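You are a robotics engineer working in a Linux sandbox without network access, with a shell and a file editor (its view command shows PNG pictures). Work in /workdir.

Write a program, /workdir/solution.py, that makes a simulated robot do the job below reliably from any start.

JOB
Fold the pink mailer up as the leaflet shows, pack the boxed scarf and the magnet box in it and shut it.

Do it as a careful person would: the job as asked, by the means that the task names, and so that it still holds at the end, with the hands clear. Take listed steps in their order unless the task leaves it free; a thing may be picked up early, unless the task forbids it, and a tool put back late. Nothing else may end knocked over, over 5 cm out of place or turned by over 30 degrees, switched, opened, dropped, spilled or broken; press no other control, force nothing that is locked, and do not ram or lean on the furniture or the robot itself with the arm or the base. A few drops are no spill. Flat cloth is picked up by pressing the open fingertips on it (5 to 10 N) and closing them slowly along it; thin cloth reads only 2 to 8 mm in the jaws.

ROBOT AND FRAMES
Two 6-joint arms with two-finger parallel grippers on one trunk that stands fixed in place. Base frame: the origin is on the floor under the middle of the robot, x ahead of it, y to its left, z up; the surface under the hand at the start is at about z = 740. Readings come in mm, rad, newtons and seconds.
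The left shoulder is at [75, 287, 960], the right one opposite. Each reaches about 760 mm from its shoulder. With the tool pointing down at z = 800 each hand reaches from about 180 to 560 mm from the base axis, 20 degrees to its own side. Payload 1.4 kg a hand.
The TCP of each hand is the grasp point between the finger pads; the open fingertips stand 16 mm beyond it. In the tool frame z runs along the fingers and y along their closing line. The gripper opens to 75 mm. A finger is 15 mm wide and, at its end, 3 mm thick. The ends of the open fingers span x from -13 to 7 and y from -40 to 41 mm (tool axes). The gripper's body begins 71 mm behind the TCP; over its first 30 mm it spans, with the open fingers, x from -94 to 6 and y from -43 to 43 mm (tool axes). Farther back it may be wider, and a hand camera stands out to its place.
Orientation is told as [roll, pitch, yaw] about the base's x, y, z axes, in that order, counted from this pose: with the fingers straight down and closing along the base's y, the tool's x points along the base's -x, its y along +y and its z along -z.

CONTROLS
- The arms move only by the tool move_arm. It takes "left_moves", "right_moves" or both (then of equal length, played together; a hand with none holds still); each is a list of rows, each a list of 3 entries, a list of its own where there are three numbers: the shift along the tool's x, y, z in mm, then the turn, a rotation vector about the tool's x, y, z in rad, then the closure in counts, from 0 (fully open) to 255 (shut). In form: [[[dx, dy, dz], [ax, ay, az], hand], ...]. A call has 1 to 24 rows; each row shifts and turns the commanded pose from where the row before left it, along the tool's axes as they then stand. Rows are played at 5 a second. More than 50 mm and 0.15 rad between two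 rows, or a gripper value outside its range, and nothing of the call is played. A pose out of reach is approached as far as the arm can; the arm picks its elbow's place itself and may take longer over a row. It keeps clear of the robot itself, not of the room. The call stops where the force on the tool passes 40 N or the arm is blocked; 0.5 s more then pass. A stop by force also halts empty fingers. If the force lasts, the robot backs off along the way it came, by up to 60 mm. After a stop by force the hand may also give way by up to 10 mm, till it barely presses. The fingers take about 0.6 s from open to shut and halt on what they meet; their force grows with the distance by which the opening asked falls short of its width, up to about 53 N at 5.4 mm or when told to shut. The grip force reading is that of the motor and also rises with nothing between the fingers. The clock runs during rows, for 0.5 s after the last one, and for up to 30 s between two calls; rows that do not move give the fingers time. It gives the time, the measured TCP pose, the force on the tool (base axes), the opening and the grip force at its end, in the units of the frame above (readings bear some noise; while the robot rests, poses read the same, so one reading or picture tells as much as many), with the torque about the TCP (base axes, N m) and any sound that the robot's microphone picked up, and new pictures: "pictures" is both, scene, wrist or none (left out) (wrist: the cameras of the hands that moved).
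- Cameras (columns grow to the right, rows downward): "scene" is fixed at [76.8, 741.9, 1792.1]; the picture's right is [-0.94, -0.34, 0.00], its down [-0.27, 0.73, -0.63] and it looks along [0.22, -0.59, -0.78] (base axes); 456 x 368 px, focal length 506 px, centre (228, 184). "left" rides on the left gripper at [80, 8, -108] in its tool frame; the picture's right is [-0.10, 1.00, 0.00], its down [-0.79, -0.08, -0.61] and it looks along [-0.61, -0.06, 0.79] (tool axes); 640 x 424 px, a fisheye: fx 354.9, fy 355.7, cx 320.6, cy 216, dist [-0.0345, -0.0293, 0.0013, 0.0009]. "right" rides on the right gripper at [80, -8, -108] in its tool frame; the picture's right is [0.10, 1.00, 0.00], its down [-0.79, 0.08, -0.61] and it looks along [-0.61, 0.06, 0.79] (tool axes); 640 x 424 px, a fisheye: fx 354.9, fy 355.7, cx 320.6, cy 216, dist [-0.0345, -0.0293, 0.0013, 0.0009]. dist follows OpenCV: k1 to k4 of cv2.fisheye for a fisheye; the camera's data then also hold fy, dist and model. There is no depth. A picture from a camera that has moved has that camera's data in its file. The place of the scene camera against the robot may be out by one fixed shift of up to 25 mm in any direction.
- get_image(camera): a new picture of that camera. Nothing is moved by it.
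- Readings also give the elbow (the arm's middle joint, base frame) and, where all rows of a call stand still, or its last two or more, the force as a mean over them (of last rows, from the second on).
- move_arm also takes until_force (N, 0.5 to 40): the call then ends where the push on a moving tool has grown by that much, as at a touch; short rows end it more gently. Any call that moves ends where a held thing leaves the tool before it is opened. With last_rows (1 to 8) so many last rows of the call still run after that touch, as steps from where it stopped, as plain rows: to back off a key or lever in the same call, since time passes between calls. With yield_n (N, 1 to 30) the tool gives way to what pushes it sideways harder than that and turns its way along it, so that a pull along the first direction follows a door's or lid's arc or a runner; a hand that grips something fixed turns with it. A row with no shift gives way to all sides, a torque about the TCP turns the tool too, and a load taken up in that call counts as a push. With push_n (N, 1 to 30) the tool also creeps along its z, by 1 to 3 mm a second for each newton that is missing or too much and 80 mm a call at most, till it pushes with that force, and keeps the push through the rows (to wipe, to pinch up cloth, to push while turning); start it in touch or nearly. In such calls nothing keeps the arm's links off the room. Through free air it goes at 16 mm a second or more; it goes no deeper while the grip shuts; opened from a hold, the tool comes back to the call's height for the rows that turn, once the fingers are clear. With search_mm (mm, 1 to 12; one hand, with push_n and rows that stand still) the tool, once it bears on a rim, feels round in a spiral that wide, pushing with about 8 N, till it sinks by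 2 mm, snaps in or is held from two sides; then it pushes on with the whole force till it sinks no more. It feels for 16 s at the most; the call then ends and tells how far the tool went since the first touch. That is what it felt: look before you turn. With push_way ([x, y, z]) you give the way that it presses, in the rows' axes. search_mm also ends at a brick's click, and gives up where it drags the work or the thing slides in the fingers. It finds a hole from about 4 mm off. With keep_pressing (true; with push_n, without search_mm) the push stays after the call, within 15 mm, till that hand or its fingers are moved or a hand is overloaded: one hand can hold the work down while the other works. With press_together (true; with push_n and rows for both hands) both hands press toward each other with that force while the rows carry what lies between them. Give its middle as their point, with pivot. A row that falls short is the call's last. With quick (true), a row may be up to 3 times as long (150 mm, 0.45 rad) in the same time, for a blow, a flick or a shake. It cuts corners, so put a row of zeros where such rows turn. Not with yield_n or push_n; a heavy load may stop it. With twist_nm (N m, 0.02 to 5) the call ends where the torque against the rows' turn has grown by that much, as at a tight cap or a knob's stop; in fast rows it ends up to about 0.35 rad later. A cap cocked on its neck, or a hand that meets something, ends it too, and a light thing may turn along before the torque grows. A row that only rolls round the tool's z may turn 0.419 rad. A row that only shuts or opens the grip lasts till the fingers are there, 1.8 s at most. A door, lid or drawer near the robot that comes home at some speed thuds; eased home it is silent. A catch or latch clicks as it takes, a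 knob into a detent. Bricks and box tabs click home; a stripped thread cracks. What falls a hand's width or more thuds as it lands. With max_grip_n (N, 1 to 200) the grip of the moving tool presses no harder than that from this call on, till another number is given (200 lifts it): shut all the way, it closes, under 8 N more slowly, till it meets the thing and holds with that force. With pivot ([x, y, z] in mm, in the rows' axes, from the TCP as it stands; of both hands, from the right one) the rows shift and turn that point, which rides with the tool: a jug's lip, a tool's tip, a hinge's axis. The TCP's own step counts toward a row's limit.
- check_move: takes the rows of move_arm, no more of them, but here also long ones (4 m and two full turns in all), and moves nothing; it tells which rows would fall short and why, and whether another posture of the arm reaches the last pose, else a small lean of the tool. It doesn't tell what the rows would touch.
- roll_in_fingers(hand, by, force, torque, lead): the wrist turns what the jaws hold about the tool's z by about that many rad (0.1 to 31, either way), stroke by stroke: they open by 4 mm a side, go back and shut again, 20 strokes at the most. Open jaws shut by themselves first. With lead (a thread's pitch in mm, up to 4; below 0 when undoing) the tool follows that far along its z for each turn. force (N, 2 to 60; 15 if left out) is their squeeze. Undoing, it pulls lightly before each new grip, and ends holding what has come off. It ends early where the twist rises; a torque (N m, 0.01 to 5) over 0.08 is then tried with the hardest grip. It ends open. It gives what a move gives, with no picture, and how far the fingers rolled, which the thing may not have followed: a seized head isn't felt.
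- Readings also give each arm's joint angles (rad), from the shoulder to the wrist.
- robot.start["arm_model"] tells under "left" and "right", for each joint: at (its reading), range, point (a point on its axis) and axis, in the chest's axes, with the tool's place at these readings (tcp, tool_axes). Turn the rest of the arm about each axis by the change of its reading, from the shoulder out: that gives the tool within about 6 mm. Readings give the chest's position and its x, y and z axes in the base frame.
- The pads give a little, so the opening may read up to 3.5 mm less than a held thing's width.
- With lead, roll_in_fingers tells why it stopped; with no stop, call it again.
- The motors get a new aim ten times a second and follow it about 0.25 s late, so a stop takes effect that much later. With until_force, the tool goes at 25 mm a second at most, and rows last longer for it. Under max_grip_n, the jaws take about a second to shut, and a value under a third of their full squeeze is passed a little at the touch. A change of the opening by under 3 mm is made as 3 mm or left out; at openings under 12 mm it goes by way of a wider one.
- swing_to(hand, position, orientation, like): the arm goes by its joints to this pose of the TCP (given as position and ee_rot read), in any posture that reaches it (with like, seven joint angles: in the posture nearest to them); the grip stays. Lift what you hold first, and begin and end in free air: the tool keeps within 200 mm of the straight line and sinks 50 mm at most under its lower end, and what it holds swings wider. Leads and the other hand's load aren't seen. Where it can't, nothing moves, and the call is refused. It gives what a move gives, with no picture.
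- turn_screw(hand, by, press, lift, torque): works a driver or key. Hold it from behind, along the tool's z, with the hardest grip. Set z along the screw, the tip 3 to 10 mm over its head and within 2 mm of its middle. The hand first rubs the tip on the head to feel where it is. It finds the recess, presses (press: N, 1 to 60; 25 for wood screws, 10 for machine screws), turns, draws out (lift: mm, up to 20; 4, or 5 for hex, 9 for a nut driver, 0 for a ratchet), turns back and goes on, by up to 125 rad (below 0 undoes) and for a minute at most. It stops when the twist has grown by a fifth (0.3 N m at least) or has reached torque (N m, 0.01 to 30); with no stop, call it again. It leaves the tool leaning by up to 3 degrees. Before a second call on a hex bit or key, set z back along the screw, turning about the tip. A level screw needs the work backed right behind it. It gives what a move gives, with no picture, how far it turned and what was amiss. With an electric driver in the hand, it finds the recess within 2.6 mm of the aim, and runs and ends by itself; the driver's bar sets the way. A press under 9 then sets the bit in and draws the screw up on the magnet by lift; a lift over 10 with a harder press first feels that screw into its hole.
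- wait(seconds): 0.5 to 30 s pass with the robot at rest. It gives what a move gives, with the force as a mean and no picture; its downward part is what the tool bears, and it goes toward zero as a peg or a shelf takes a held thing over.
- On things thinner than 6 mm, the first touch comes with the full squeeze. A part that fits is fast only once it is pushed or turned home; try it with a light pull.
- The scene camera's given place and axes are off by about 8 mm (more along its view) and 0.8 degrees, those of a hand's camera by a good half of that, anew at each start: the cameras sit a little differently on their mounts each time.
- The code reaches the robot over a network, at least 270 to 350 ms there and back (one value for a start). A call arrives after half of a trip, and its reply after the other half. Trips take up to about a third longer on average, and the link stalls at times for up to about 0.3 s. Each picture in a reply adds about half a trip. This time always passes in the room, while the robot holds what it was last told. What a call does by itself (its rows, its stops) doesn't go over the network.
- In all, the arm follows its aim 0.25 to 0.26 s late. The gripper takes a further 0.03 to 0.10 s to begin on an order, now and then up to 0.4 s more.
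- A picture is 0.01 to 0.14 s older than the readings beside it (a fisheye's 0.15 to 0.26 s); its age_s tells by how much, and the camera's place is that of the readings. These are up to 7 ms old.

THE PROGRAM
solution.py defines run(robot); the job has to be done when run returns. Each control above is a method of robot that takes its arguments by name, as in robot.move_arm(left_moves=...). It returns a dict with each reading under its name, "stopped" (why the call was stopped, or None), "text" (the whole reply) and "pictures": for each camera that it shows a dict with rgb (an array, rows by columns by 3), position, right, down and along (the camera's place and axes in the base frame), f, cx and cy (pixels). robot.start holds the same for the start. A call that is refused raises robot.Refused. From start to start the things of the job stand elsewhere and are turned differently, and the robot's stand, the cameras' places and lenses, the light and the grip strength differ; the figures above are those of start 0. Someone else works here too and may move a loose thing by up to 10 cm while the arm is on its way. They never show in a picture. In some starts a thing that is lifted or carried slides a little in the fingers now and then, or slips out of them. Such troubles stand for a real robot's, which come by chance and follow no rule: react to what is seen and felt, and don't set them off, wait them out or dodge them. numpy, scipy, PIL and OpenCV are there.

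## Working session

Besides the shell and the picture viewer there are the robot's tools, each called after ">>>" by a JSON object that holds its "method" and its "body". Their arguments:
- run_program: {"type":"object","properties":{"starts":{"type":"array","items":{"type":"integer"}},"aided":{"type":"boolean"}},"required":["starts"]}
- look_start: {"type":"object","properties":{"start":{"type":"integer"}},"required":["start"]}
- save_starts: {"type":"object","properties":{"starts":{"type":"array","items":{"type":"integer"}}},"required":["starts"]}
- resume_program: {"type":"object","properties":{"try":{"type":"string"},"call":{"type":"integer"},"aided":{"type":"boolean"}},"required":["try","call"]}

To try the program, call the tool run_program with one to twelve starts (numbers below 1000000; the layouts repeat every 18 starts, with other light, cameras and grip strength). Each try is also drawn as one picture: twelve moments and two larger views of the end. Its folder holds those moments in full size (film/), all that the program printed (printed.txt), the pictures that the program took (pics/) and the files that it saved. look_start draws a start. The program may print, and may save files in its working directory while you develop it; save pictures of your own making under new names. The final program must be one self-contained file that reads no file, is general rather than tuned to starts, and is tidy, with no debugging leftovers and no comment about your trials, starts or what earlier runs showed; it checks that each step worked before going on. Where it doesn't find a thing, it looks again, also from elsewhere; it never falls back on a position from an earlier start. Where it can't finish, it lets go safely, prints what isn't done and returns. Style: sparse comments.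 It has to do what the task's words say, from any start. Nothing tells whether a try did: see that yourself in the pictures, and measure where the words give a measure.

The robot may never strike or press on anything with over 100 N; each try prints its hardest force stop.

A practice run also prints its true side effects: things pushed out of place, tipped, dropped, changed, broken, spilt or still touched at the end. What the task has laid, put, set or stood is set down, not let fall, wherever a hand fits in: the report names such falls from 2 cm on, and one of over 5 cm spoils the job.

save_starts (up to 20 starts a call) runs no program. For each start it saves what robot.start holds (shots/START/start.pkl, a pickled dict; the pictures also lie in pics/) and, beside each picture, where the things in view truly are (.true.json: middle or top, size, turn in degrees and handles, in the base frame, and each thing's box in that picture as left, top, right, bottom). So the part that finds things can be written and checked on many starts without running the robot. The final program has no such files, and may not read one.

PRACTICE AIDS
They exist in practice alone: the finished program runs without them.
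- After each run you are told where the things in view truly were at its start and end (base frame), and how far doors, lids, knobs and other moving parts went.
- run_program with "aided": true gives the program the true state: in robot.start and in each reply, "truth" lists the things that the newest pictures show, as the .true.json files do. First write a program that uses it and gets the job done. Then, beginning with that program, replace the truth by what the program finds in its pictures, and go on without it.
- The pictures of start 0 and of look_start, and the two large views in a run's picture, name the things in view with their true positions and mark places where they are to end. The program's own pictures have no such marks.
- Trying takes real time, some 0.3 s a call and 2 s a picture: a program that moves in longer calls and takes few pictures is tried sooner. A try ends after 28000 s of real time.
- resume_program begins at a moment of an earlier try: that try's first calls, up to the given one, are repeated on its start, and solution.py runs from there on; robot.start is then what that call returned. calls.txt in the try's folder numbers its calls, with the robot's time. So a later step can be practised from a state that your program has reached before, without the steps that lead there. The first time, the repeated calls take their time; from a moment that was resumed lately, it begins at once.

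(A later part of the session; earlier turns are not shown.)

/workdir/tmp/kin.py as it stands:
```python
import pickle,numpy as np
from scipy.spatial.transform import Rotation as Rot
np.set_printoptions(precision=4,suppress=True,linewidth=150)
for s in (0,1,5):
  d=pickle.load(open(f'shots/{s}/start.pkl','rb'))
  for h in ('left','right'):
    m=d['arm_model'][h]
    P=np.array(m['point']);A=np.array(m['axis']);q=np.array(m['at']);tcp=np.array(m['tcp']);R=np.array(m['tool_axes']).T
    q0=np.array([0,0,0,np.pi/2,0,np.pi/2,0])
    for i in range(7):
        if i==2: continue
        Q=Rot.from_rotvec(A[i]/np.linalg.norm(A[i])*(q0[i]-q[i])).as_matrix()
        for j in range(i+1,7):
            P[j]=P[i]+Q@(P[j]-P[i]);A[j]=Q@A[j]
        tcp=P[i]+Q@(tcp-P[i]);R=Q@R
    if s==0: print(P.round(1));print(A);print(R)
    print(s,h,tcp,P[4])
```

```bash
cd /workdir; cat dev/rig.py; cat dev/dev.py dev/x9.py mk.sh
```

```text
TIP = vec(3, 0, 14.5)
UP = vec(0, 0, 1)
STIFFNESS = vec(300, 300, 300, 33, 20, 13) * 1000
TRUNK = vec(-60, -430, 835), vec(175, 430, 890)
MIRROR = np.diag([1.0, -1.0, 1.0, 1.0])
WANDER = np.array([dict(front=2, back=2, tuck=3, fear=2.5, bear=2.5, wing=4).get(c.rstrip('LR'), 1) for c in CREASES])


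class Trouble(Exception):
    pass


def cs(deg):
    return math.cos(math.radians(deg)), math.sin(math.radians(deg))


def tool(point, z, x, at=TIP):
    z = unit(z)
    x = unit(x - z * (z @ x))
    R = np.c_[x, np.cross(z, x), z]
    return frame(R, np.asarray(point, float) - R @ at)


def pose(point, ahead, inward, camera, at=TIP):
    """The tool with its point `at` here, the fingers tipped ahead and inward, the camera on this bearing."""
    z = vec(math.tan(math.radians(ahead)), -math.tan(math.radians(inward)), -1)
    return tool(point, z, vec(*cs(camera), 0), at)


def shifted(T, by):
    return frame(T[:3, :3], T[:3, 3] + by)


def between(A, B, step, turn=0.12):
    w, d = rv(A[:3, :3].T @ B[:3, :3]), B[:3, 3] - A[:3, 3]
    n = max(1, math.ceil(np.linalg.norm(d) / step), math.ceil(np.linalg.norm(w) / turn))
    return [frame(A[:3, :3] @ rm(w * k / n), A[:3, 3] + d * k / n) for k in range(1, n + 1)]


def closure(opening):
    return int(round(255 * (1 - min(max(opening, 0), 75) / 75)))


class Arm:
    """Poses are in the mailer's frame, mirrored for the right arm so that +y is the arm's own side."""

    def __init__(self, rig, name):
        self.rig, self.name, self.s = rig, name, SIDE[name]
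        self.offset = np.zeros(6)
        self.sag = np.zeros(6)
        self.brace = np.zeros(3)
        self.holding = 0
        self.lens = nominal_lens(self.s)
        self.load, self.slip = [], np.eye(4)
        self.seen = self.latched = False
        self.aim = self.read()
        self.grip = closure(self.opening)

    @property
    def opening(self):
        return self.rig.last[self.name + '_opening']

    @property
    def other(self):
        return self.rig.right if self.s > 0 else self.rig.left

    def crease(self, name):
        return name if name in PANELS else part(name, self.s)

    def angle(self, name):
        return self.rig.angles[self.crease(name)]

    def expect(self, **creases):
        """Note where a move should have left these creases: an angle and its spread for each."""
        for name, (angle, spread) in creases.items():
            self.rig.angles[self.crease(name)], self.rig.spread[self.crease(name)] = angle, spread

    def own(self, T):
        return T if self.s > 0 else MIRROR @ T @ MIRROR

    def read(self):
        last = self.rig.last
        return frame(Rot.from_euler('xyz', last[self.name + '_ee_rot']).as_matrix() @ R0, last[self.name + '_position'])

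    def q(self):
        return joints(self.name, self.read())[0]

    def in_base(self):
        return links(self.name, self.q() + self.offset)[-1]

    def pose(self):
        return self.own(inv(self.rig.mailer) @ self.in_base())

    def tip(self, at=TIP):
        return apply(self.pose(), at)

    def solve(self, T):
        return joints(self.name, self.rig.mailer @ self.own(T))[0] - self.offset

    def slack(self, T):
        U = self.rig.mailer @ self.own(T)
        V = links(self.name, self.solve(T))[-1]
        camera = apply(V, [80, 8 * self.s, -117])
        gap = np.linalg.norm(camera - np.clip(camera, *TRUNK)) - 40
        return min(joints(self.name, U)[1], joints(self.name, V)[1], gap / 150)

    def within_reach(self, T):
        """T itself, or T leaned a little about the fingertip where the arm would pass a limit or meet the trunk."""
        tip = apply(T, TIP)

        def lean(w):
            return frame(rm(w), tip - rm(w) @ tip) @ T
        for _ in range(40):
            slack = self.slack(T)
            if slack > 0.015:
                return T
            T = lean(0.018 * unit([self.slack(lean(w)) - slack + 1e-9 for w in np.eye(3) * .004]))
        raise Trouble(f'the {self.name} arm does not reach {tip.round()}')

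    def route(self, poses, step):
        out, A, self.brace = [], self.aim, np.zeros(3)
        for T in map(self.within_reach, poses):
            q = np.clip(self.solve(T) + self.sag, LIMITS[:, 0] + .01, LIMITS[:, 1] - .01)
            B = links(self.name, q)[-1]
            leg = between(A, B, step)
            if min(joints(self.name, U)[1] for U in leg) < 0:
                q0, leg = joints(self.name, A)[0], [A]
                for t in np.linspace(0, 1, 2 + int(abs(q - q0).max() / .08))[1:]:
                    leg += between(leg[-1], links(self.name, q0 + t * (q - q0))[-1], step)
                leg = leg[1:]
            out.append(leg)
            A = B
        return out

    def go(self, *poses, **how):
        return self.rig.go({self: poses}, **how)

    def settle(self, T, tries=2, near=1.2, **how):
        """Come to rest at a pose, making up for sag and friction."""
        T = self.within_reach(T)
        self.go(T, still=2, **how)
        for _ in range(tries):
            if np.linalg.norm(self.tip() - apply(T, TIP)) < near:
                break
            self.sag = np.clip(self.sag + 0.9 * (self.solve(T) - self.q()), -.06, .06)
            self.go(T, still=2)

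    def set_grip(self, opening, rows=2, **how):
        self.grip = closure(opening)
        return self.rig.play({self: [(self.aim, self.grip)] * rows}, **how)

    def press(self, force, by=(0, 0, 0), rows=6, **how):
        """Push on what lies below with this force while sliding by so much, braced against the joints' give."""
        q = self.q()
        J = np.array([apply(links(self.name, q + d)[-1] - links(self.name, q)[-1], TIP) for d in np.eye(6) * .001]) * 1000
        before, self.brace = self.brace, J[:, 2] / STIFFNESS @ J * [-.7, -.7, 0] * max(force - 5, 0)
        by = self.rig.mailer[:3, :3] @ (vec(1, self.s, 1) * by) + self.brace - before
        done = self.rig.press({self: by}, force, rows, **how)
        self.holding = force if done and 'keep_pressing' in how else 0
        return done

    def level(self, by):
        """Pressing lets the robot's own aim creep down; take its height from the readings again."""
        self.aim = shifted(self.aim, UP * (self.read()[2, 3] + by - self.aim[2, 3]))

    def resync(self):
        """At rest in free air the hand is where it was told, unless a stop has reset the robot's own aim."""
        gap = inv(self.aim) @ self.read()
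        self.rig.gap(self, gap)
        if np.linalg.norm(rv(gap[:3, :3])) > .045 or np.linalg.norm(gap[:3, 3]) > 10:
            self.aim, self.sag = self.read(), np.zeros(6)

    def rise(self, by):
        self.sag, start = np.zeros(6), self.read()[2, 3]
        for _ in range(4):
            path, self.brace = between(self.aim, shifted(self.aim, UP * by - self.brace), 12), np.zeros(3)
            self.rig.play({self: [(T, self.grip) for T in path + path[-1:]]})
            if self.read()[2, 3] > start + 5:
                break
        self.level(1)


class Rig:
    def __init__(self, robot):
        self.robot, self.last = robot, robot.start
        self.mailer = np.eye(4)
        self.angles = dict.fromkeys(CREASES, 0.0)
        self.spread = dict.fromkeys(CREASES, 1.0)
        self.left, self.right = Arm(self, 'left'), Arm(self, 'right')
        self.arms = (self.left, self.right)
        self.heard = ''
        self.drift = 2

    def go(self, targets, step=30, opening=None, still=0, **how):
        """Take each arm through its poses; opening is one number or one for each pose."""
        legs = {arm: arm.route(poses, step) for arm, poses in targets.items()}
        paths = {}
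        for arm, route in legs.items():
            grips = [arm.grip] * len(route) if opening is None else \
                [closure(o) for o in np.broadcast_to(opening, len(route))]
            paths[arm], before = [], arm.grip
            for leg, grip in zip(route, grips):
                paths[arm] += [(T, round(before + (grip - before) * (k + 1) / len(leg))) for k, T in enumerate(leg)]
                before = grip
        n = max(map(len, paths.values())) + still
        return self.play({arm: p + p[-1:] * (n - len(p)) for arm, p in paths.items()}, **how)

    def press(self, shifts, force, rows, **how):
        self.drift = 12
        way = sum(arm.in_base()[:3, :3].T @ -UP for arm in shifts) / len(shifts)
        paths = {arm: [(shifted(arm.aim, by * (k + 1) / rows), arm.grip) for k in range(rows)]
                 for arm, by in shifts.items()}
        return self.play(paths, push_n=force, push_way=unit(way).tolist(), **how)

    def play(self, paths, **how):
        """Send the rows; False if the robot cut them short."""
        n, first = len(next(iter(paths.values()))), 0
        while first < n:
            rows = {}
            for arm, path in paths.items():
                rows[arm.name + '_moves'] = moves = []
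                for T, grip in path[first:first + 24]:
                    T = between(arm.aim, T, 48, .145)[0]
                    d = inv(arm.aim) @ T
                    moves.append([d[:3, 3].tolist(), rv(d[:3, :3]).tolist(), int(grip)])
                    arm.aim, arm.grip = T, grip
            self.last = self.robot.move_arm(**rows, pictures='none', **how)
            text = self.last['text']
            self.heard += ' '.join(line for line in text.split('\n') if line.startswith(('heard', 'sound')))
            short = bool(self.last['stopped']) or 'out of reach' in text or 'would meet' in text
            for arm in paths:
                arm.holding = 0
                if short:
                    arm.aim, arm.brace = arm.read(), np.zeros(3)
                elif 'push_n' in how:
                    arm.level(-how['push_n'] / 3)
            slipped = re.search(r'stopped in row (\d+).*left the tool', text)
            for arm in self.arms:
                if arm.holding and self.last['stopped']:
                    force, arm.aim, arm.brace = arm.holding, arm.read(), np.zeros(3)
                    arm.press(force / 2, rows=3)
                    arm.press(force, rows=4, keep_pressing=True)
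            if short and not slipped:
                return False
            first += int(slipped[1]) if slipped else 24
        return True

    def picture(self, arm):
        return View(self.robot.get_image(camera=arm.name)['pictures'][arm.name])

    def look(self, arm, *mishaps):
        """Bring the mailer's place and folds up to date; mishaps are other angles that the creases may stand at."""
        view, spread = self.picture(arm), vec(*self.spread.values())
        view.rgb = view.rgb * (1 - hull_mask(view, arm.lens, arm.load))[..., None]
        spread = np.minimum(np.hypot(spread, WANDER), np.maximum(spread, 4 * WANDER))
        camera, hidden = inv(self.mailer) @ arm.in_base() @ arm.lens, gripper_mask(view, arm.lens, arm.opening)
        guesses = [{**self.angles, **{arm.crease(c): angle for c, angle in m.items()}} for m in ({}, *mishaps)]
        loose = max(self.drift, 5 if arm.seen else 15)
        fit, self.angles = max(((perceive(view, hidden, camera, vec(*guess.values()), loose, spread), guess)
                                for guess in guesses), key=lambda pair: pair[0]['score'])
        found = fit['hits'].sum() > max(25, .45 * fit['shown'].sum())
        if found:
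            self.fuse(arm, fit['camera'] @ inv(arm.lens))
            self.angles, spread = dict(zip(CREASES, fit['angles'])), np.minimum(spread, 2 * fit['doubt'])
        self.spread, self.fit = dict(zip(CREASES, spread)), fit
        return found

    def see(self, arm, *mishaps):
        if not self.look(arm, *mishaps):
            raise Trouble('the mailer is not where it was')

    def locate(self):
        """Find the mailer anywhere near its last place, by its silhouette in all three cameras."""
        views = [View(self.robot.get_image(camera=c)['pictures'][c]) for c in ('scene', 'left', 'right')]
        move, _ = seek([Shade(view, inv(self.mailer) @ view.pose) for view in views], self.angles, 210, (-24, 0, 24))
        self.mailer = self.mailer @ move

    def fuse(self, arm, hand):
        """Share what a picture told of the hand's place between the mailer's place and the arm's offsets."""
        M, q = self.mailer, arm.q()
        if arm.seen:
            self.drift = max(self.drift, np.linalg.norm((M @ hand - arm.in_base())[:2, 3]) - 6)
        loose = np.radians(vec(.3, .5, .5, .9, .9, .9) if arm.seen else vec(2, 2, 2, 3, 3, 3))

        def place(x):
            return M @ frame(rz(x[2]), [x[0], x[1], 0])

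        def misfit(x):
            offset = joints(arm.name, place(x) @ hand)[0] - q
            return np.r_[(offset - arm.offset) / loose, offset / .08, x / (self.drift * vec(1, 1, .35))]

        self.mailer = place(least_squares(misfit, np.zeros(3), diff_step=None).x)
        arm.offset = joints(arm.name, self.mailer @ hand)[0] - q
        arm.seen, self.drift = True, 3


# ---- development only: truth, logs, resume, replica
import pickle, sys, glob, traceback, os
np.set_printoptions(precision=1, suppress=True, linewidth=170)
TN = {'front wall': 'front', 'back wall': 'back', 'lid': 'lid', 'tuck flap': 'tuck'}
for _a, _b in (('left', 'L'), ('right', 'R')):
    TN.update({_a + ' ' + k: v + _b for k, v in (('front ear', 'fear'), ('back ear', 'bear'), ('outer wall', 'outer'), ('wall top', 'top'), ('inner wall', 'inner'), ('lid wing', 'wing'))})
IDS = {(385, 270): 0, (508, 365): 1, (441, 331): 2, (455, 356): 3, (388, 288): 4, (502, 302): 5, (438, 378): 6, (431, 229): 7, (367, 272): 8, (460, 415): 9, (496, 217): 10, (449, 257): 11, (518, 343): 12, (505, 341): 13, (527, 293): 14, (498, 335): 15, (524, 275): 16, (457, 341): 17}
def start_id(robot):
    for t in robot.start.get('truth', []):
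        if t['name'] == 'boxed scarf': return IDS.get((int(t['centre'][0]), int(t['centre'][1])))
def brief(a): return ' '.join(f'{k}{v:.0f}' for k, v in a.items() if abs(v) > 1.5)
def overlay(view, camera, angles, k=2):
    im = cv2.resize(view.rgb[..., ::-1], None, fx=k, fy=k, interpolation=cv2.INTER_CUBIC); S = Sight(view)
    i, local, _, _, pink = S.outline(camera, angles); at = S.place(camera, angles, i, local)[2]
    for p, c in zip((at + .5) * k - .5, pink): cv2.circle(im, (int(p[0] * 16), int(p[1] * 16)), 20, (255, 0, 0) if c else (0, 120, 255), -1, cv2.LINE_AA, 4)
    return im
class Tap:
    def __init__(s, robot): s.r = robot; s.start = robot.start; s.n = 0; s.Refused = robot.Refused; s.truth = {}; s.things = {}; s.eat(robot.start)
    def eat(s, r):
        if 'sim' in r: s.truth = dict(r['sim']['ang']); s.sim = r['sim']
        for t in r.get('truth', []):
            if 'now' in t: s.truth[TN[t['name'][12:]]] = t['now']
            else: s.things[t['name']] = t
    def __getattr__(s, name):
        f = getattr(s.r, name)
        if not callable(f): return f
        def call(**kw):
            r = f(**kw); s.n += 1; s.eat(r)
            for l in r['text'].split('\n'):
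                if l and not l.startswith(('clock', 'left_', 'right_', 'chest', 'left joints', 'right joints', 'stops so far')) and name != 'get_image': print('   !', s.n, l[:200])
            return r
        return call
class Dev(Job):
    AIDED = True
    def __init__(s, robot):
        s.replica = 'sim' in robot.start
        super().__init__(Tap(robot)); s.shots = []; s.states = []; s.id = start_id(robot); s.done = None; s.rng = np.random.default_rng(1)
        if not s.replica and robot.start['clock'] > 0:
            for f in sorted(glob.glob('/workdir/runs/*/states.pkl'))[::-1]:
                hit = [z for z in pickle.load(open(f, 'rb')) if abs(z['clock'] - robot.start['clock']) < .11 and np.allclose(z['pos'], robot.start['left_position'] + robot.start['right_position'], atol=.6)]
                if hit: s.restore(hit[-1]); print('resumed', f, s.done); break
            else: raise SystemExit('no state')
    def state(s, name):
        return dict(done=name, lead=s.arms.index(s.lead), n=s.robot.n, id=s.id, truth=dict(s.robot.truth), things=s.robot.things, clock=s.last['clock'], pos=s.last['left_position'] + s.last['right_position'],
                    rig=pickle.dumps({k: v for k, v in s.__dict__.items() if k in s.KEEP}), arms=pickle.dumps([{k: v for k, v in a.__dict__.items() if k != 'rig'} for a in s.arms]))
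    KEEP = ('bias', 'drift', 'mailer', 'angles', 'heard', 'spread', 'first')
    def restore(s, z):
        s.__dict__.update(pickle.loads(z['rig'])); s.done, s.robot.n, s.id = z['done'], z['n'], z['id']; s.robot.truth = {**z['truth'], **s.robot.truth}; s.robot.things = {**z['things'], **s.robot.things}
        for a, d in zip(s.arms, pickle.loads(z['arms'])): a.__dict__.update(d)
        s.lead = s.arms[z['lead'] if 'lead' in z else s.first]
        s.done = dict(s_survey='survey', s_back='back_wall', s_front='front_wall', s_ears1='first_ears', s_seat='second_side', s_pack='pack_magnets', s_tuck='fold_flaps').get(s.done, s.done)
    def mark(s, name):
        s.last = s.robot.wait(seconds=.5); z = s.state(name); print(f'=== {name} call {s.robot.n} t {s.last["clock"]:.0f}', brief(s.robot.truth or s.angles))
        if s.replica:
            z['sim'] = s.robot.r.dump(); print('   hits', ' '.join(f'{k}={v[0]:.0f}@{v[1]}' for k, v in s.robot.r.hits.items())); s.robot.r.hits.clear(); z['frame'] = len(s.robot.r.film or []); print('   frame', z['frame'])
        s.states.append(z)
    def save(s):
        if not s.replica: pickle.dump(s.states, open('states.pkl', 'wb')); pickle.dump(s.shots, open('shots.pkl', 'wb'))
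    def true_mailer(s):
        if s.replica: M = s.robot.sim['M']; return frame(rz(math.degrees(math.atan2(M[1, 0], M[0, 0]))), [*M[:2, 3], 740])
        if 'pink mailer' not in s.robot.things: return s.mailer
        t = s.robot.things['pink mailer']; return frame(rz(t['yaw'] + 90), [*t['centre'][:2], 740])
    def where(s):
        if s.replica: M = s.robot.sim['M']; return f'M {M[:2,3].round()} {math.degrees(math.atan2(M[1,0],M[0,0])):.0f} tilt {math.degrees(math.acos(min(1,M[2,2]))):.0f}'
        t = s.robot.things.get('pink mailer'); return f"M {t['centre'][:2]} {t['yaw']+90:.0f} tilt {t['tilt']}" if t else ''
    def note(s, arm, text='', pic=True):
        if pic and not s.replica:
            r = s.robot.get_image(camera=arm.name); s.shots.append(dict(n=s.robot.n, arm=arm.name, pic=r['pictures'][arm.name], camera=inv(s.mailer) @ arm.in_base() @ arm.lens, lens=arm.lens, truth=dict(s.robot.truth), note=text, things=dict(s.robot.things)))
        print(f' {s.robot.n}' + (f' f{len(s.robot.r.film)}' if s.replica else ''), f'{arm.name[0]} {text} tip', arm.tip(), 'o', arm.opening, 'g', round(s.last.get(arm.name + '_grip_force')), 'F', s.last[arm.name + '_contact_force'], brief(s.robot.truth), s.where())
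    def gap(s, arm, g):
        a, d = np.degrees(np.linalg.norm(rv(g[:3, :3]))), np.linalg.norm(g[:3, 3])
        if a > 2.58 or d > 10: print(f' {s.robot.n} {arm.name[0]} gap {a:.1f} {d:.1f} RESYNC')
    def true_item(s, name):
        if s.replica: M = s.robot.sim['items'][name]; return frame(rz(math.degrees(math.atan2(M[1, 0], M[0, 0]))), M[:3, 3]), math.degrees(math.acos(min(1, M[2, 2])))
        t = s.robot.things.get(name, dict(yaw=0, centre=(0, 0, 0), tilt=0)); return frame(rz(t['yaw']), t['centre']), t['tilt']
    def find(s, arm, name, around, reach, hidden_ends=0):
        if s.replica:
            s.last = s.robot.wait(seconds=.5); sim = s.robot.sim; V = arm.in_base() @ inv(sim['hand'][arm.name]) @ sim['items'][name]
            U = frame(rz(math.degrees(math.atan2(V[1, 0], V[0, 0]))), V[:3, 3] + UP * ITEMS[name][2] / 2)
            if np.linalg.norm(U[:2, 3] - around[:2]) > reach: U = None
        else:
            U = super().find(arm, name, around, reach, hidden_ends); camera = arm.in_base() @ arm.lens
            s.shots.append(dict(n=s.robot.n, arm=arm.name, pic=s.pic, base=camera, lens=arm.lens, opening=arm.opening, item=name, around=around, reach=reach, U=U, q=0, things=dict(s.robot.things), truth=dict(s.robot.truth), camera=inv(s.mailer) @ camera))
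        T, tilt = s.true_item(name); yaw = lambda U: round(math.degrees(math.atan2(U[1, 0], U[0, 0])) % 180)
        print(f' {s.robot.n} {arm.name[0]} find {name}', *(('NONE',) if U is None else (apply(inv(s.mailer), U[:3, 3]), yaw(inv(s.mailer) @ U))), 'true', apply(inv(s.true_mailer()), T[:3, 3]), yaw(inv(s.true_mailer()) @ T), 'tilt', round(tilt))
        return U

    def withdraw(s):
        print('=== WITHDRAW', s.robot.n, brief(s.robot.truth), s.where()); super().withdraw()
    def attempt(s, name, step):
        def logged():
            try: step()
            except Exception as e: print('=== RAISED', repr(e), [f.name for f in traceback.extract_tb(e.__traceback__)][1:]); raise
        return super().attempt(name, logged)

    def locate(s):
        if s.replica: s.mailer = s.true_mailer()
        else: super().locate()
        print('locate', s.mailer[:2, 3], round(math.degrees(math.asin(s.mailer[1, 0]))), s.where())

    def calibrate(s):
        if s.replica:
            s.go({a: [pose((-30, 110, 110), 10, 15, 180)] for a in s.arms}, still=1)
            for a in s.arms: s.look(a)
        else: super().calibrate()

    def mind_load(s, arm, name):
        if s.replica:
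            global slippage, gripper_mask
            if 'SLIP' in globals(): SLIP(s, arm, name)
            s.last = s.robot.wait(seconds=.5); sim = s.robot.sim; h = ITEMS[name][2]; top = inv(pose((0, 0, 4 - h), 0, 12, 90))
            V = inv(top) @ inv(sim['hand'][arm.name]) @ sim['items'][name]; p = apply(V, UP * h / 2); n = V[:3, 2]
            move = frame(rx(math.degrees(math.atan2(-n[1], n[2]))), p * [0, 1, 1])
            slippage = lambda *a: move; gripper_mask = lambda *a: 0
        return super().mind_load(arm, name)
    def picture(s, arm):
        if s.replica: return None
        r = s.robot.get_image(camera=arm.name); s.pic = r['pictures'][arm.name]
        s.fresh = {TN[t['name'][12:]]: t['now'] for t in r.get('truth', []) if 'now' in t}
        return View(s.pic)
    def look(s, arm, *mishaps):
        before = arm.tip(); text = ''
        if s.replica:
            s.last = s.robot.wait(seconds=.5); sim = s.robot.sim; s.angles.update(sim['ang']); found = True
            U = inv(s.true_mailer()) @ sim['hand'][arm.name] @ frame(rm(s.rng.normal(size=3) * .003), s.rng.normal(size=3) * .5); s.fuse(arm, U)
        else:
            z = dict(arm=arm.name, camera=inv(s.mailer) @ arm.in_base() @ arm.lens, lens=arm.lens, prior=dict(s.angles), spread=dict(s.spread), drift=s.drift, mishaps=mishaps, opening=arm.opening, by=[f.name for f in traceback.extract_stack()[-4:-1]], mailer=s.mailer, base=arm.in_base() @ arm.lens)
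            found = super().look(arm, *mishaps); r = s.fit
            z.update(n=s.robot.n, pic=s.pic, truth=dict(s.robot.truth), fresh=s.fresh, things=dict(s.robot.things), fit=r, found=found); s.shots.append(z)
            text = f"{r['hits'].sum():.0f}/{r['shown'].sum():.0f}" + ('' if found else ' NOTFOUND')
            bad = {k: v for k, v in s.fresh.items() if abs(v - s.angles[k]) > 5}
            if bad: text += ' WRONG ' + ' '.join(f'{k}{s.angles[k]:.0f}/{v:.0f}' for k, v in bad.items())
            if s.AIDED and s.fresh and s.done in s.LATE and (not found or any(abs(v - s.angles[k]) > 12 for k, v in bad.items())):
                s.angles.update(s.fresh); text += ' FALLBACK'
        print(f' {s.robot.n} {arm.name[0]} look', text, 'tip', arm.tip(), 'moved', arm.tip() - before, brief(s.robot.truth or s.angles), s.where(), '' if s.replica else f'est {s.mailer[:2, 3].round()} {math.degrees(math.asin(s.mailer[1, 0])):.0f}')
        return found
    LATE = ()
def harness(robot, body, cls=Dev):
    keep = sys.stdout; sys.stdout = open('out.txt', 'w', buffering=1); job = None
    try: job = cls(robot); body(job)
    except BaseException: traceback.print_exc(file=sys.stdout, limit=-4); print(traceback.format_exc()[-300:], file=keep)
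    finally:
        if job: job.save()
        sys.stdout.close(); sys.stdout = keep

def body(j, until=None):
    steps = j.steps(); names = [f.__name__ for f in steps.values()]
    for name, f in list(steps.items())[names.index(j.done) + 1 if j.done else 0:]:
        if not j.attempt(name, f): print('=== GAVE UP', name); break
        if j.replica and f.__name__ == 'front_wall': preset(j, 83, front=88); preset(j, 83, back=74); preset(j, lid=0)
        j.mark(f.__name__)
        if f.__name__ == until: break
def run(robot): harness(robot, body)
cd /workdir/dev; cat kin.py cam.py model.py eye.py rig.py job.py dev.py $1.py > ../solution.py
```

```bash
cd /workdir; sed -n 1,470p dev/job.py
```

```text
WORK_X, LID_X = 408, 395


def span(a, b, step):
    return np.linspace(a, b, 1 + max(1, math.ceil(abs(b - a) / step)))


def along(table, t):
    """The columns of a table of rows, interpolated at t on its first column."""
    table = np.array(table, float)
    return [np.interp(t, table[:, 0], column) for column in table.T[1:]]


def wall_axes(end, wall, ear=0):
    """Up a wall (end: -1 front, 1 back), out along its ear, and the ear's inward normal."""
    (c, s), (C, S) = cs(wall), cs(ear)
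    inward, side = vec(-end * s, 0, c), vec(0, 1, 0)
    return vec(end * c, 0, s), C * side + S * inward, C * inward - S * side


def ear_point(end, wall, ear, up, out, off=0):
    u, d, n = wall_axes(end, wall, ear)
    return vec(WALL_X * end, EAR_Y, CARD / 2) + up * u + out * d - off * n


def ear_pinch(end, table, wall, camera_up=False, opening=0):
    """The tool on an ear; the table's rows are wall angle, ear angle, slant of the fingers, up and out."""
    ear, slant, up, out = along(table, wall)
    u, d, _ = wall_axes(end, wall, ear)
    c, s = cs(slant)
    return tool(ear_point(end, wall, ear, up, out), -(c * d + s * u), (c * u - s * d) * (1 if camera_up else -1),
                TIP + [0, max(0, opening / 2 - 2), 0])


BACK_ARC = [(0, 42, -5, 38, 23), (20, 42, 10, 38, 23), (58, 38, 28, 38, 24), (80, 15, 29, 39, 24),
            (100, -15, 29, 39, 24), (130, -24, 29, 39, 24), (158, -35, 29, 39, 24)]
FRONT_LIFT = [(0, 42, 0, 38, 16), (30, 42, 18, 39, 16), (70, 28, 42, 41, 16), (95, 12, 46, 42, 16)]
FRONT_ARC = [(50, 20, 32, 38, 14), (70, 15, 32, 38, 14), (95, -10, 32, 38, 14), (130, -22, 32, 38, 14),
             (165, -38, 32, 37, 14)]
EAR_LIFT = [(6, 0), (14, 1), (24, 5), (32, 9.5), (38, 15)]
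SIDE_LIFT = [(6, 0), (14, 0), (34, -2), (48, 2), (58, 8), (70, 16), (82, 27)]
# ear angle, then the tool's ahead, inward and camera bearing
SWEEP = {-1: [(-25, 25, 34, 247), (20, 25, 27, 245), (60, 20, 26, 243), (100, 10, 26, 240), (150, -11, 28, 249)],
         1: [(-50, -2, 28, 208), (20, -2, 30, 232), (50, 13, 36, 240), (100, 25, 42, 243), (150, 35, 44, 246)]}
# the inner fingertip's x, y and z, the tool's ahead and inward lean and the opening
RAISE = [(-13, 199, 7, 27, 38, 0), (-13, 192, 20, 27, 38, 0), (-13, 181, 41, 27, 38, 0), (-13, 163, 63, 27, 38, 14),
         (-13, 141, 79, 27, 36, 40), (-13, 119, 89, 27, 34, 64), (-13, 96, 94, 27, 32, 64), (-13, 76, 91, 27, 32, 64)]
ROLL = [(-13, 62, 83, 27, 32, 64), (-13, 53, 71, 27, 30, 64), (-13, 50, 57, 27, 24, 62), (-13, 53, 44, 27, 16, 54),
        (-13, 60, 32, 27, 12, 42), (-9, 62, 21, 30, 6, 36), (-6, 65, 13, 31, 0, 30)]
REROLL = [(-13, 100, 94, 27, 32, 75), (-13, 60, 84, 27, 32, 75), (-13, 30, 78, 27, 32, 75), (-13, 35, 60, 27, 25, 64),
          (-13, 42, 44, 27, 16, 54), (-13, 54, 32, 27, 12, 42), *ROLL[-2:]]
PINCH = [(-6, 70, 15, 31, 0, 22), (-6, 74, 19, 31, 0, 17), (-6, 77.5, 24, 31, 0, 13)]
WALL, EAR = {-1: 'front', 1: 'back'}, {-1: 'fear', 1: 'bear'}
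POISED = (49, 113)
TUCKING = [POISED, (58, 113), (69, 106)]
LOWER = [(2, -25, 83), (-18, -10, 80), (-32, 0, 70)]
ITEMS = {'boxed scarf': (120, 54, 18), 'magnet box': (72, 46, 16)}


def astride(x, y, z, ahead=27, inward=0, opening=0):
    return pose((x, y, z), ahead, inward, 180, TIP - [0, opening / 2, 0])


def flap(name, back, lid, angle):
    """A flap of the lid as a frame: origin on its crease, x along the lid, y outward, z into the box."""
    F = fold({'back': back, 'lid': lid, name: angle})[name]
    origin = {'wingL': (115.3, WING_Y), 'tuck': (219.7, 0), 'lid': (115.3, 0)}[name]
    return F @ frame(p=[*origin, CARD / 2])


def flap_pinch(F, x, y, slant):
    c, s = cs(slant)
    return F @ tool((x, y, 0), vec(-c, -s, 0), vec(-s, c, 0))


def corners(size, grow=0):
    return vec(*[(x, y, z) for x in (-.5, .5) for y in (-.5, .5) for z in (-1, 0)]) * (vec(*size) + grow) + UP * grow / 2


def forked(point, side):
    return pose(point, 12, 27, 90, TIP + [0, side, 0])


def carrying(x, y, z):
    return pose((x, y, z), 4, 12, 90)


class Job(Rig):
    def __init__(self, robot):
        super().__init__(robot)
        self.lead = self.left
        self.carrier = {}
        self.gripped = None

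    def survey(self):
        self.mailer = frame(p=(WORK_X, 0, TABLE))
        self.locate()
        self.calibrate()
        self.square(nearer_only=True)
        self.lead = self.right if self.mailer[1, 3] > 5 else self.left

    def calibrate(self):
        over = pose((-30, 110, 110), 10, 15, 180)
        shots = {arm: [] for arm in self.arms}
        for opening in (75, 0):
            self.go({arm: [over] for arm in self.arms}, opening=opening, still=4)
            for arm in self.arms:
                shots[arm].append((self.picture(arm), arm.opening))
        for arm in self.arms:
            arm.lens = find_lens(arm.s, shots[arm])
        for arm in self.arms:
            self.see(arm)

    def park(self, *arms):
        self.go({arm: [pose((-50, 220, 130), 10, 20, 150)] for arm in arms}, still=1)
        for arm in arms:
            arm.resync()

    def inspect(self, arm, *mishaps):
        """Look at the whole mailer from above one side; failing that, from elsewhere and for any fold."""
        for k, (point, camera) in enumerate((((0, 190, 120), 170), ((-40, 210, 170), 160), ((-70, 150, 190), 185))):
            if k == 2:
                self.locate()
            arm.go(pose(point, 5, 30, camera), still=1)
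            arm.resync()
            if self.look(arm, *mishaps):
                return
            self.doubt(20)
        raise Trouble('the mailer is not to be seen')

    def doubt(self, degrees):
        self.spread, self.drift = {c: max(spread, degrees) for c, spread in self.spread.items()}, 40

    def take_stock(self):
        for arm in (self.lead, self.lead.other):
            self.inspect(arm)
            self.park(arm)

    def withdraw(self):
        """Set down what is carried, let go and bring both hands clear."""
        for arm in self.arms:
            if arm.load:
                for _ in range(2):
                    arm.press(4, rows=20)
            arm.load = []
            arm.set_grip(arm.opening + 16, rows=3, max_grip_n=200)
        for arm in sorted(self.arms, key=lambda arm: -arm.tip()[2]):
            if arm.tip()[2] < 100:
                arm.rise(12)
            back = shifted(arm.aim, -arm.aim[:3, 2] * np.clip(110 - arm.tip()[2], 20, 90))
            self.play({arm: [(T, arm.grip) for T in between(arm.aim, back, 15)]})
            self.park(arm)

    def hold(self, arm, x, y, ahead, inward, camera, force=20, short=0):
        """Press the floor down; short keeps the wrist in front of the upright lid on the way there."""
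        def at(z, short=0):
            return pose((x - short, y, z), ahead, inward, camera)
        arm.go(shifted(at(105, short), (-15, 40, 0)), at(80, short), at(20, short), at(20), opening=0, still=2)
        self.see(arm)
        arm.settle(at(9), tries=1, near=2)
        for less in (0, 3, 6):
            arm.press(5, rows=4)
            if arm.press(force - less, rows=6, keep_pressing=True):
                return
        raise Trouble('the mailer could not be held down')

    def unhold(self, arm):
        arm.rise(20)
        T = arm.pose()
        arm.go(shifted(T, (-10, 10, 70)), shifted(T, (-25, 90, 95)))
        self.park(arm)

    def pry(self, arm, x, edge, lift, ahead, preload, opening, **expected):
        """Lift a flap off the table by the friction of one finger pad on its cut edge; lift has rows of up, inward."""
        def at(gap, z):
            return pose((x, edge + gap, z), ahead, 7, 188, vec(7, opening / 2, 14.5))
        arm.go(at(25, 85), at(16, 60), at(14, 20), opening=opening, still=2)
        self.see(arm)
        arm.settle(at(8, 10), near=2)
        arm.go(at(7, 3), step=5)
        arm.press(7, rows=7)
        self.note(arm, 'down', False)
        arm.press(3, by=(0, apply(at(-preload, 0), TIP)[1] - arm.tip()[1], 0), rows=6)
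        self.note(arm, 'preloaded', False)
        inward, top = self.mailer[:3, 1] * -arm.s, lift[-1][0]
        path = [shifted(arm.aim, inward * along(lift, up)[0] + UP * up) for up in span(6, top, 3.5)]
        self.play({arm: [(T, arm.grip) for T in path + path[-1:]]})
        self.note(arm, 'pried')
        arm.sag = np.zeros(6)
        arm.go(at(14, top + 2), still=1)
        arm.level(0)
        arm.expect(**expected)
        self.look(arm)

    def pry_ear(self, arm, end):
        for preload in (15, 21, 27, 21):
            if arm.angle(EAR[end]) > 10:
                return
            self.pry(arm, end * 80, 134.5, EAR_LIFT, 18 if end > 0 else 5, preload, 75, **{EAR[end]: (12, 9)})
        if arm.angle(EAR[end]) < 10:
            raise Trouble('an ear would not lift off the table')

    def scoop_ear(self, arm, end, at):
        """Pinch an ear of a wall that lies flat, one finger sliding in under it."""
        self.pry_ear(arm, end)
        T = at(0, 36)
        arm.go(shifted(T, (0, 62, 40)), opening=36)
        arm.settle(shifted(T, (0, 45, -3)), 1)
        self.look(arm)
        low = UP * (4 - apply(T, TIP + [0, 16, 0])[2])
        arm.settle(shifted(T, low + (0, 36, 0)), 1)
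        arm.go(shifted(T, low + (0, 12, 0)), shifted(T, (0, -2, -1)), step=8, still=1)
        arm.go(*[at(0, o) for o in (29, 22, 15, 8)], opening=(29, 22, 15, 8), still=1)
        arm.set_grip(0, rows=4, max_grip_n=25)
        self.note(arm, 'grip')

    def pinch_ear(self, arm, T):
        arm.go(shifted(T, -T[:3, 2] * 70), opening=34)
        arm.settle(shifted(T, -T[:3, 2] * 45), 1)
        self.look(arm)
        arm.go(T, step=10, still=1)
        arm.set_grip(0, rows=4, max_grip_n=200)
        self.note(arm, 'grip')

    def turn(self, arm, at, *stops):
        """Carry the pinched ear round through these wall angles; False as soon as the fingers are empty."""
        for a, b in zip(stops, stops[1:]):
            if arm.opening > 1:
                arm.go(*[at(t) for t in span(a, b, 4)[1:]], still=1)
                self.note(arm, f'turn {b}', False)
        return arm.opening > 1

    def let_go(self, arm, end, wall, ear):
        """wall, ear: the angles that they should spring back to."""
        held, T, self.drift = arm.opening > 1, arm.pose(), 15
        arm.set_grip(26, max_grip_n=200)
        arm.go(shifted(T, -T[:3, 2] * 50 + (0, 10, 5)), still=1)
        arm.expect(**{WALL[end]: (wall, 10) if held else (40, 25), EAR[end]: (ear, 10 if held else 20)})
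        self.look(arm)
        arm.go(shifted(T, -T[:3, 2] * 70 + (-15, 35, 20)))

    def push_blank(self, end, x):
        """Both hands push on the side panels' edges at this end till the mailer's middle is at x, square."""
        def at(gap, z):
            return pose((end * (49.7 + gap), 186, z), 0, 33, 90)
        self.go({arm: [shifted(at(12, 70), (0, 25, 0)), at(12, 16)] for arm in self.arms}, opening=0, still=2)
        for arm in self.arms:
            self.look(arm)
            arm.settle(at(12, 5), tries=1, near=2)
        goal = frame(p=[x, self.mailer[1, 3], TABLE])
        way = {arm: goal @ arm.own(at(1.5, 0)) for arm in self.arms}
        self.press({arm: np.zeros(3) for arm in self.arms}, 2, rows=4)
        for gain in (1, 1.2):
            by = {arm: (apply(way[arm], TIP) - apply(arm.in_base(), TIP)) * [gain, 0, 0] for arm in self.arms}
            self.press(by, 2, rows=3 + int(max(abs(b[0]) for b in by.values()) / 8))
        self.press({arm: vec(end * 16, 0, 0) for arm in self.arms}, 1, rows=3)
        self.mailer = goal
        for arm in self.arms:
            arm.rise(15)
        self.go({arm: [shifted(at(15, 70), (0, 25, 0))] for arm in self.arms}, still=1)
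        for arm in self.arms:
            self.look(arm)

    def square(self, slack=12, nearer_only=False):
        x, yaw = self.mailer[0, 3], math.degrees(math.asin(self.mailer[1, 0]))
        ahead = 186 * abs(cs(yaw)[1])
        if x > WORK_X + slack or abs(yaw) > slack / 2.4:
            self.push_blank(1, min(WORK_X, x - ahead))
        if self.mailer[0, 3] < WORK_X - slack and not nearer_only:
            self.push_blank(-1, WORK_X)

    def back_wall(self):
        """Fold the wall far past upright and keep it there a while, so that it stays up."""
        def at(wall, opening=0):
            tilt, yaw = along([(60, 0, 0), (80, 2, 0), (105, 2, 0), (125, 0, 4), (155, 0, 12)], wall)
            return frame(rz(yaw) @ rx(tilt), UP * 1.5 * tilt) @ ear_pinch(1, BACK_ARC, wall, False, opening)
        arm = self.lead
        for _ in range(4):
            self.park(arm)
            self.hold(arm.other, -8, 42, 18, 20, 90)
            start = self.angles['back'] if self.angles['back'] > 20 else 0
            if start:
                self.pinch_ear(arm, at(start))
            else:
                self.scoop_ear(arm, 1, at)
            if self.turn(arm, at, start, max(start, 40), max(start, 65)):
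                arm.set_grip(0, max_grip_n=200)
            held = self.turn(arm, at, max(start, 65), 92)
            self.unhold(arm.other)
            if held:
                self.mailer = frame(p=[WORK_X, self.mailer[1, 3], TABLE])
                arm.go(at(100), step=10)
            if self.turn(arm, at, 100, 140, 162):
                self.robot.wait(seconds=10)
            self.turn(arm, at, 162, 97)
            arm.expect(wing=(-10, 12), tuck=(5, 12), front=(2, 5))
            arm.other.expect(bear=(-15, 10))
            self.let_go(arm, 1, 89, -10)
            self.park(*self.arms)
            self.square()
            if self.angles['back'] > 68:
                return
        raise Trouble('the back wall would not stay up')

    def front_wall(self):
        """Lift the wall with one grip on its ear, then fold it far past upright with another."""
        def lifting(wall, opening=0):
            return ear_pinch(-1, FRONT_LIFT, wall, True, opening)

        def over(wall):
            return ear_pinch(-1, FRONT_ARC, wall)
        arm = self.lead
        self.hold(arm.other, 14, 52, 5, 25, 76, short=58)
        for _ in range(6):
            if self.angles['front'] < 22:
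                self.scoop_ear(arm, -1, lifting)
                self.turn(arm, lifting, 0, 60, 96, 65)
                self.let_go(arm, -1, 40, 15)
            else:
                start = max(self.angles['front'], 50)
                arm.go(pose((-90, 170, 110), 10, 35, 150))
                self.pinch_ear(arm, over(start))
                if self.turn(arm, over, start, 120, 157):
                    self.robot.wait(seconds=10)
                self.turn(arm, over, 157, 97)
                arm.other.expect(fear=(-20, 10))
                self.let_go(arm, -1, 89, -10)
            if self.angles['front'] > 72:
                self.park(arm)
                self.unhold(arm.other)
                return self.square(slack=14)
        raise Trouble('the front wall would not stay up')

    def hold_floor(self, arm):
        self.hold(arm, -14, 51, 9, 23, 91)

    def sweep_ear(self, arm, end, last, higher):
        """Wipe an ear round with the shut fingers; half way there the wall's lean is read again."""
        def at(angle):
            wall = self.angles[WALL[end]]
            lean = np.interp(angle, (0, 35, 70, 100, 160), (wall, max(wall, 84), halfway, halfway, halfway - 7))
            return pose(ear_point(end, lean, angle, 20.5 + 1.5 * end + higher, 32, 4.5), *along(SWEEP[end], angle))
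        first, halfway = min(arm.angle(EAR[end]), 20) - 30, min(self.angles[WALL[end]] + 7, 86)
        wide = shifted(at(first), (end * 8, 42, 8))
        arm.go(pose((end * 25, 190, 110), 5, 28, 240), shifted(wide, (0, 20, 55)), wide, opening=0, still=2)
        self.look(arm)
        arm.settle(shifted(at(first), (end * 6, 26, 0)), tries=1, near=3)
        arm.go(*[at(t) for t in span(first, 70, 10)], step=12, still=2)
        arm.expect(**{EAR[end]: (max(arm.angle(EAR[end]), 70), 10), WALL[end]: (halfway, 6)})
        if self.look(arm):
            halfway = min(self.angles[WALL[end]], 86)
        arm.go(*[at(t) for t in span(70, last, 10)], step=12, still=1)
        if last > 150:
            arm.settle(at(last), near=2.5)
            self.robot.wait(seconds=4)
        self.note(arm, 'swept')
        arm.go(*[at(a) for a in span(last, 60, 14)[1:]])
        arm.go(shifted(at(60), (0, 45, 30)), shifted(at(60), (-10 * end, 65, 75)))
        arm.expect(**{EAR[end]: (70, 27), WALL[end]: (halfway - 7, 10)})

    def nudge(self, arm, end, again):
        """Push a wall upright from outside, the back one by the lid's wing."""
        def at(angle):
            if end < 0:
                return pose(ear_point(-1, angle, 0, 42, -12, 4.5), 22, 25, 245)
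            F = fold({**self.angles, 'back': angle, 'wingL': arm.angle('wing')})
            return pose(apply(F['wingL'], [176, 113, -3]), -3, 42, 95)
        wall = self.angles[WALL[end]]
        first = wall - 10 if end > 0 else wall - 22
        behind = shifted(at(first), ((end > 0) * (14 + 7 * again), 0, 0))
        arm.go(pose((0, 200, 140), 5, 30, 170), shifted(behind, (0, 55, 35)), behind, opening=0, still=1)
        arm.go(*[at(a) for a in span(first, 97, 6)], step=10, still=1 + 20 * again)
        self.note(arm, 'nudged', False)
        last = min(wall, 68)
        arm.go(*[at(a) for a in span(97, last, 6)], shifted(at(last), (0, 55, 35)), step=15)
        arm.expect(**{WALL[end]: (min(wall + 14, 87), 9)})

    def fold_ears(self, arm, upright=0, square=85):
        """Get one side's ears in at right angles, and the front and back walls at least this upright."""
        swept, nudged = [], []
        for tries in range(16):
            self.inspect(arm)
            ears = [end for end in EAR if arm.angle(EAR[end]) < square - swept.count(end)]
            walls = [end for end in ears[:1] or WALL
                     if self.angles[WALL[end]] < (76 if ears else upright) - tries / 2 and nudged.count(end) < 2]
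            if walls:
                self.nudge(arm, walls[0], nudged.count(walls[0]))
                nudged.append(walls[0])
            elif ears:
                end = ears[0]
                lightly = arm.angle(EAR[end]) > 60 and end not in swept
                self.sweep_ear(arm, end, 135 if lightly else 160, min(2.5 * swept.count(end), 7))
                swept, nudged = swept + [end], [other for other in nudged if other != end]
            else:
                return
        raise Trouble('the ears would not stay folded in')

    def first_ears(self):
        self.hold_floor(self.lead.other)
        self.fold_ears(self.lead)
        self.park(self.lead)
        self.unhold(self.lead.other)

    def first_side(self):
        self.hold_floor(self.lead)
        self.fold_side(self.lead.other)
        self.unhold(self.lead)
        self.lead.expect(fear=(82, 14))

    def second_side(self):
        self.hold_wall(self.lead.other)
        self.fold_side(self.lead)
        self.lean_lid(self.lead)
        self.leave_wall(self.lead.other)
        self.take_stock()

    def lift_side(self, arm):
        for preload in (21, 25, 21, 29, 25, 18, 29, 25, 0):
            if 2 * arm.angle('outer') + arm.angle('top') + arm.angle('inner') > 6:
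                return
            if preload:
                self.pry(arm, -6, 214.7, SIDE_LIFT, 22, preload, 56, outer=(0, 2), top=(9, 7), inner=(0, 2))
        raise Trouble('a side would not lift off the table')

    def follow(self, arm, rows, step=10):
        arm.go(*[astride(*row) for row in rows], opening=[row[-1] for row in rows], step=step, still=1)
        self.note(arm, 'roll', False)

    def raise_side(self, arm):
        """One finger slides under the side and pushes it up against the ears."""
        for square in (85, 89, 91, 91):
            self.fold_ears(arm, 84, square)
            self.lift_side(arm)
            arm.go(astride(-13, 238, 60, 27, 25), astride(-13, 232, 16, 27, 38), opening=0, still=2)
            self.look(arm)
            arm.settle(astride(-13, 224, 7, 27, 38), 1)
            self.follow(arm, RAISE)
            arm.expect(outer=(85, 7), top=(33, 9), inner=(6, 4))
            self.look(arm, dict(outer=55, top=65), dict(outer=16, top=75), dict(outer=0, top=10))
            if arm.angle('outer') > 68:
                return
            arm.go(shifted(arm.pose(), (-10, 35, 55)), step=15)
            arm.expect(outer=(arm.angle('outer') * .4, 12), top=(arm.angle('top') * .5, 14), inner=(2, 4))
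        raise Trouble('a side wall would not rise')

    def fold_side(self, arm):
        """Roll the inner wall over the ears, start its tabs in their slots and press them home from the ridge."""
        if arm.latched:
            return
        self.raise_side(arm)
        for roll in (ROLL, REROLL, REROLL, REROLL, REROLL):
            self.follow(arm, roll)
            self.start_tabs(arm)
            arm.expect(outer=(90, 1), top=(78, 4), inner=(102, 4), fear=(90, 1), bear=(90, 1))
            self.over_ridge(arm, -28, 82, 17, 5, 2, dict(outer=52, top=53, inner=66))
            if arm.angle('outer') > 75:
                for force in (5, 11, 17, 22):
                    arm.press(force, rows=5 if force < 9 else 3)
                    self.note(arm, f'ridge {force}', False)
                arm.rise(18)
            if self.heard.count('click') > 1:
                arm.latched, self.heard = True, ''
                return arm.expect(top=(86, 3), inner=(94, 3), front=(89, 2), back=(89, 2))
        raise Trouble('a side wall did not latch')

    def start_tabs(self, arm):
        """A light pinch brings the tabs over their slots, and sliding down the wall draws them in."""
        self.follow(arm, PINCH, 2)
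```

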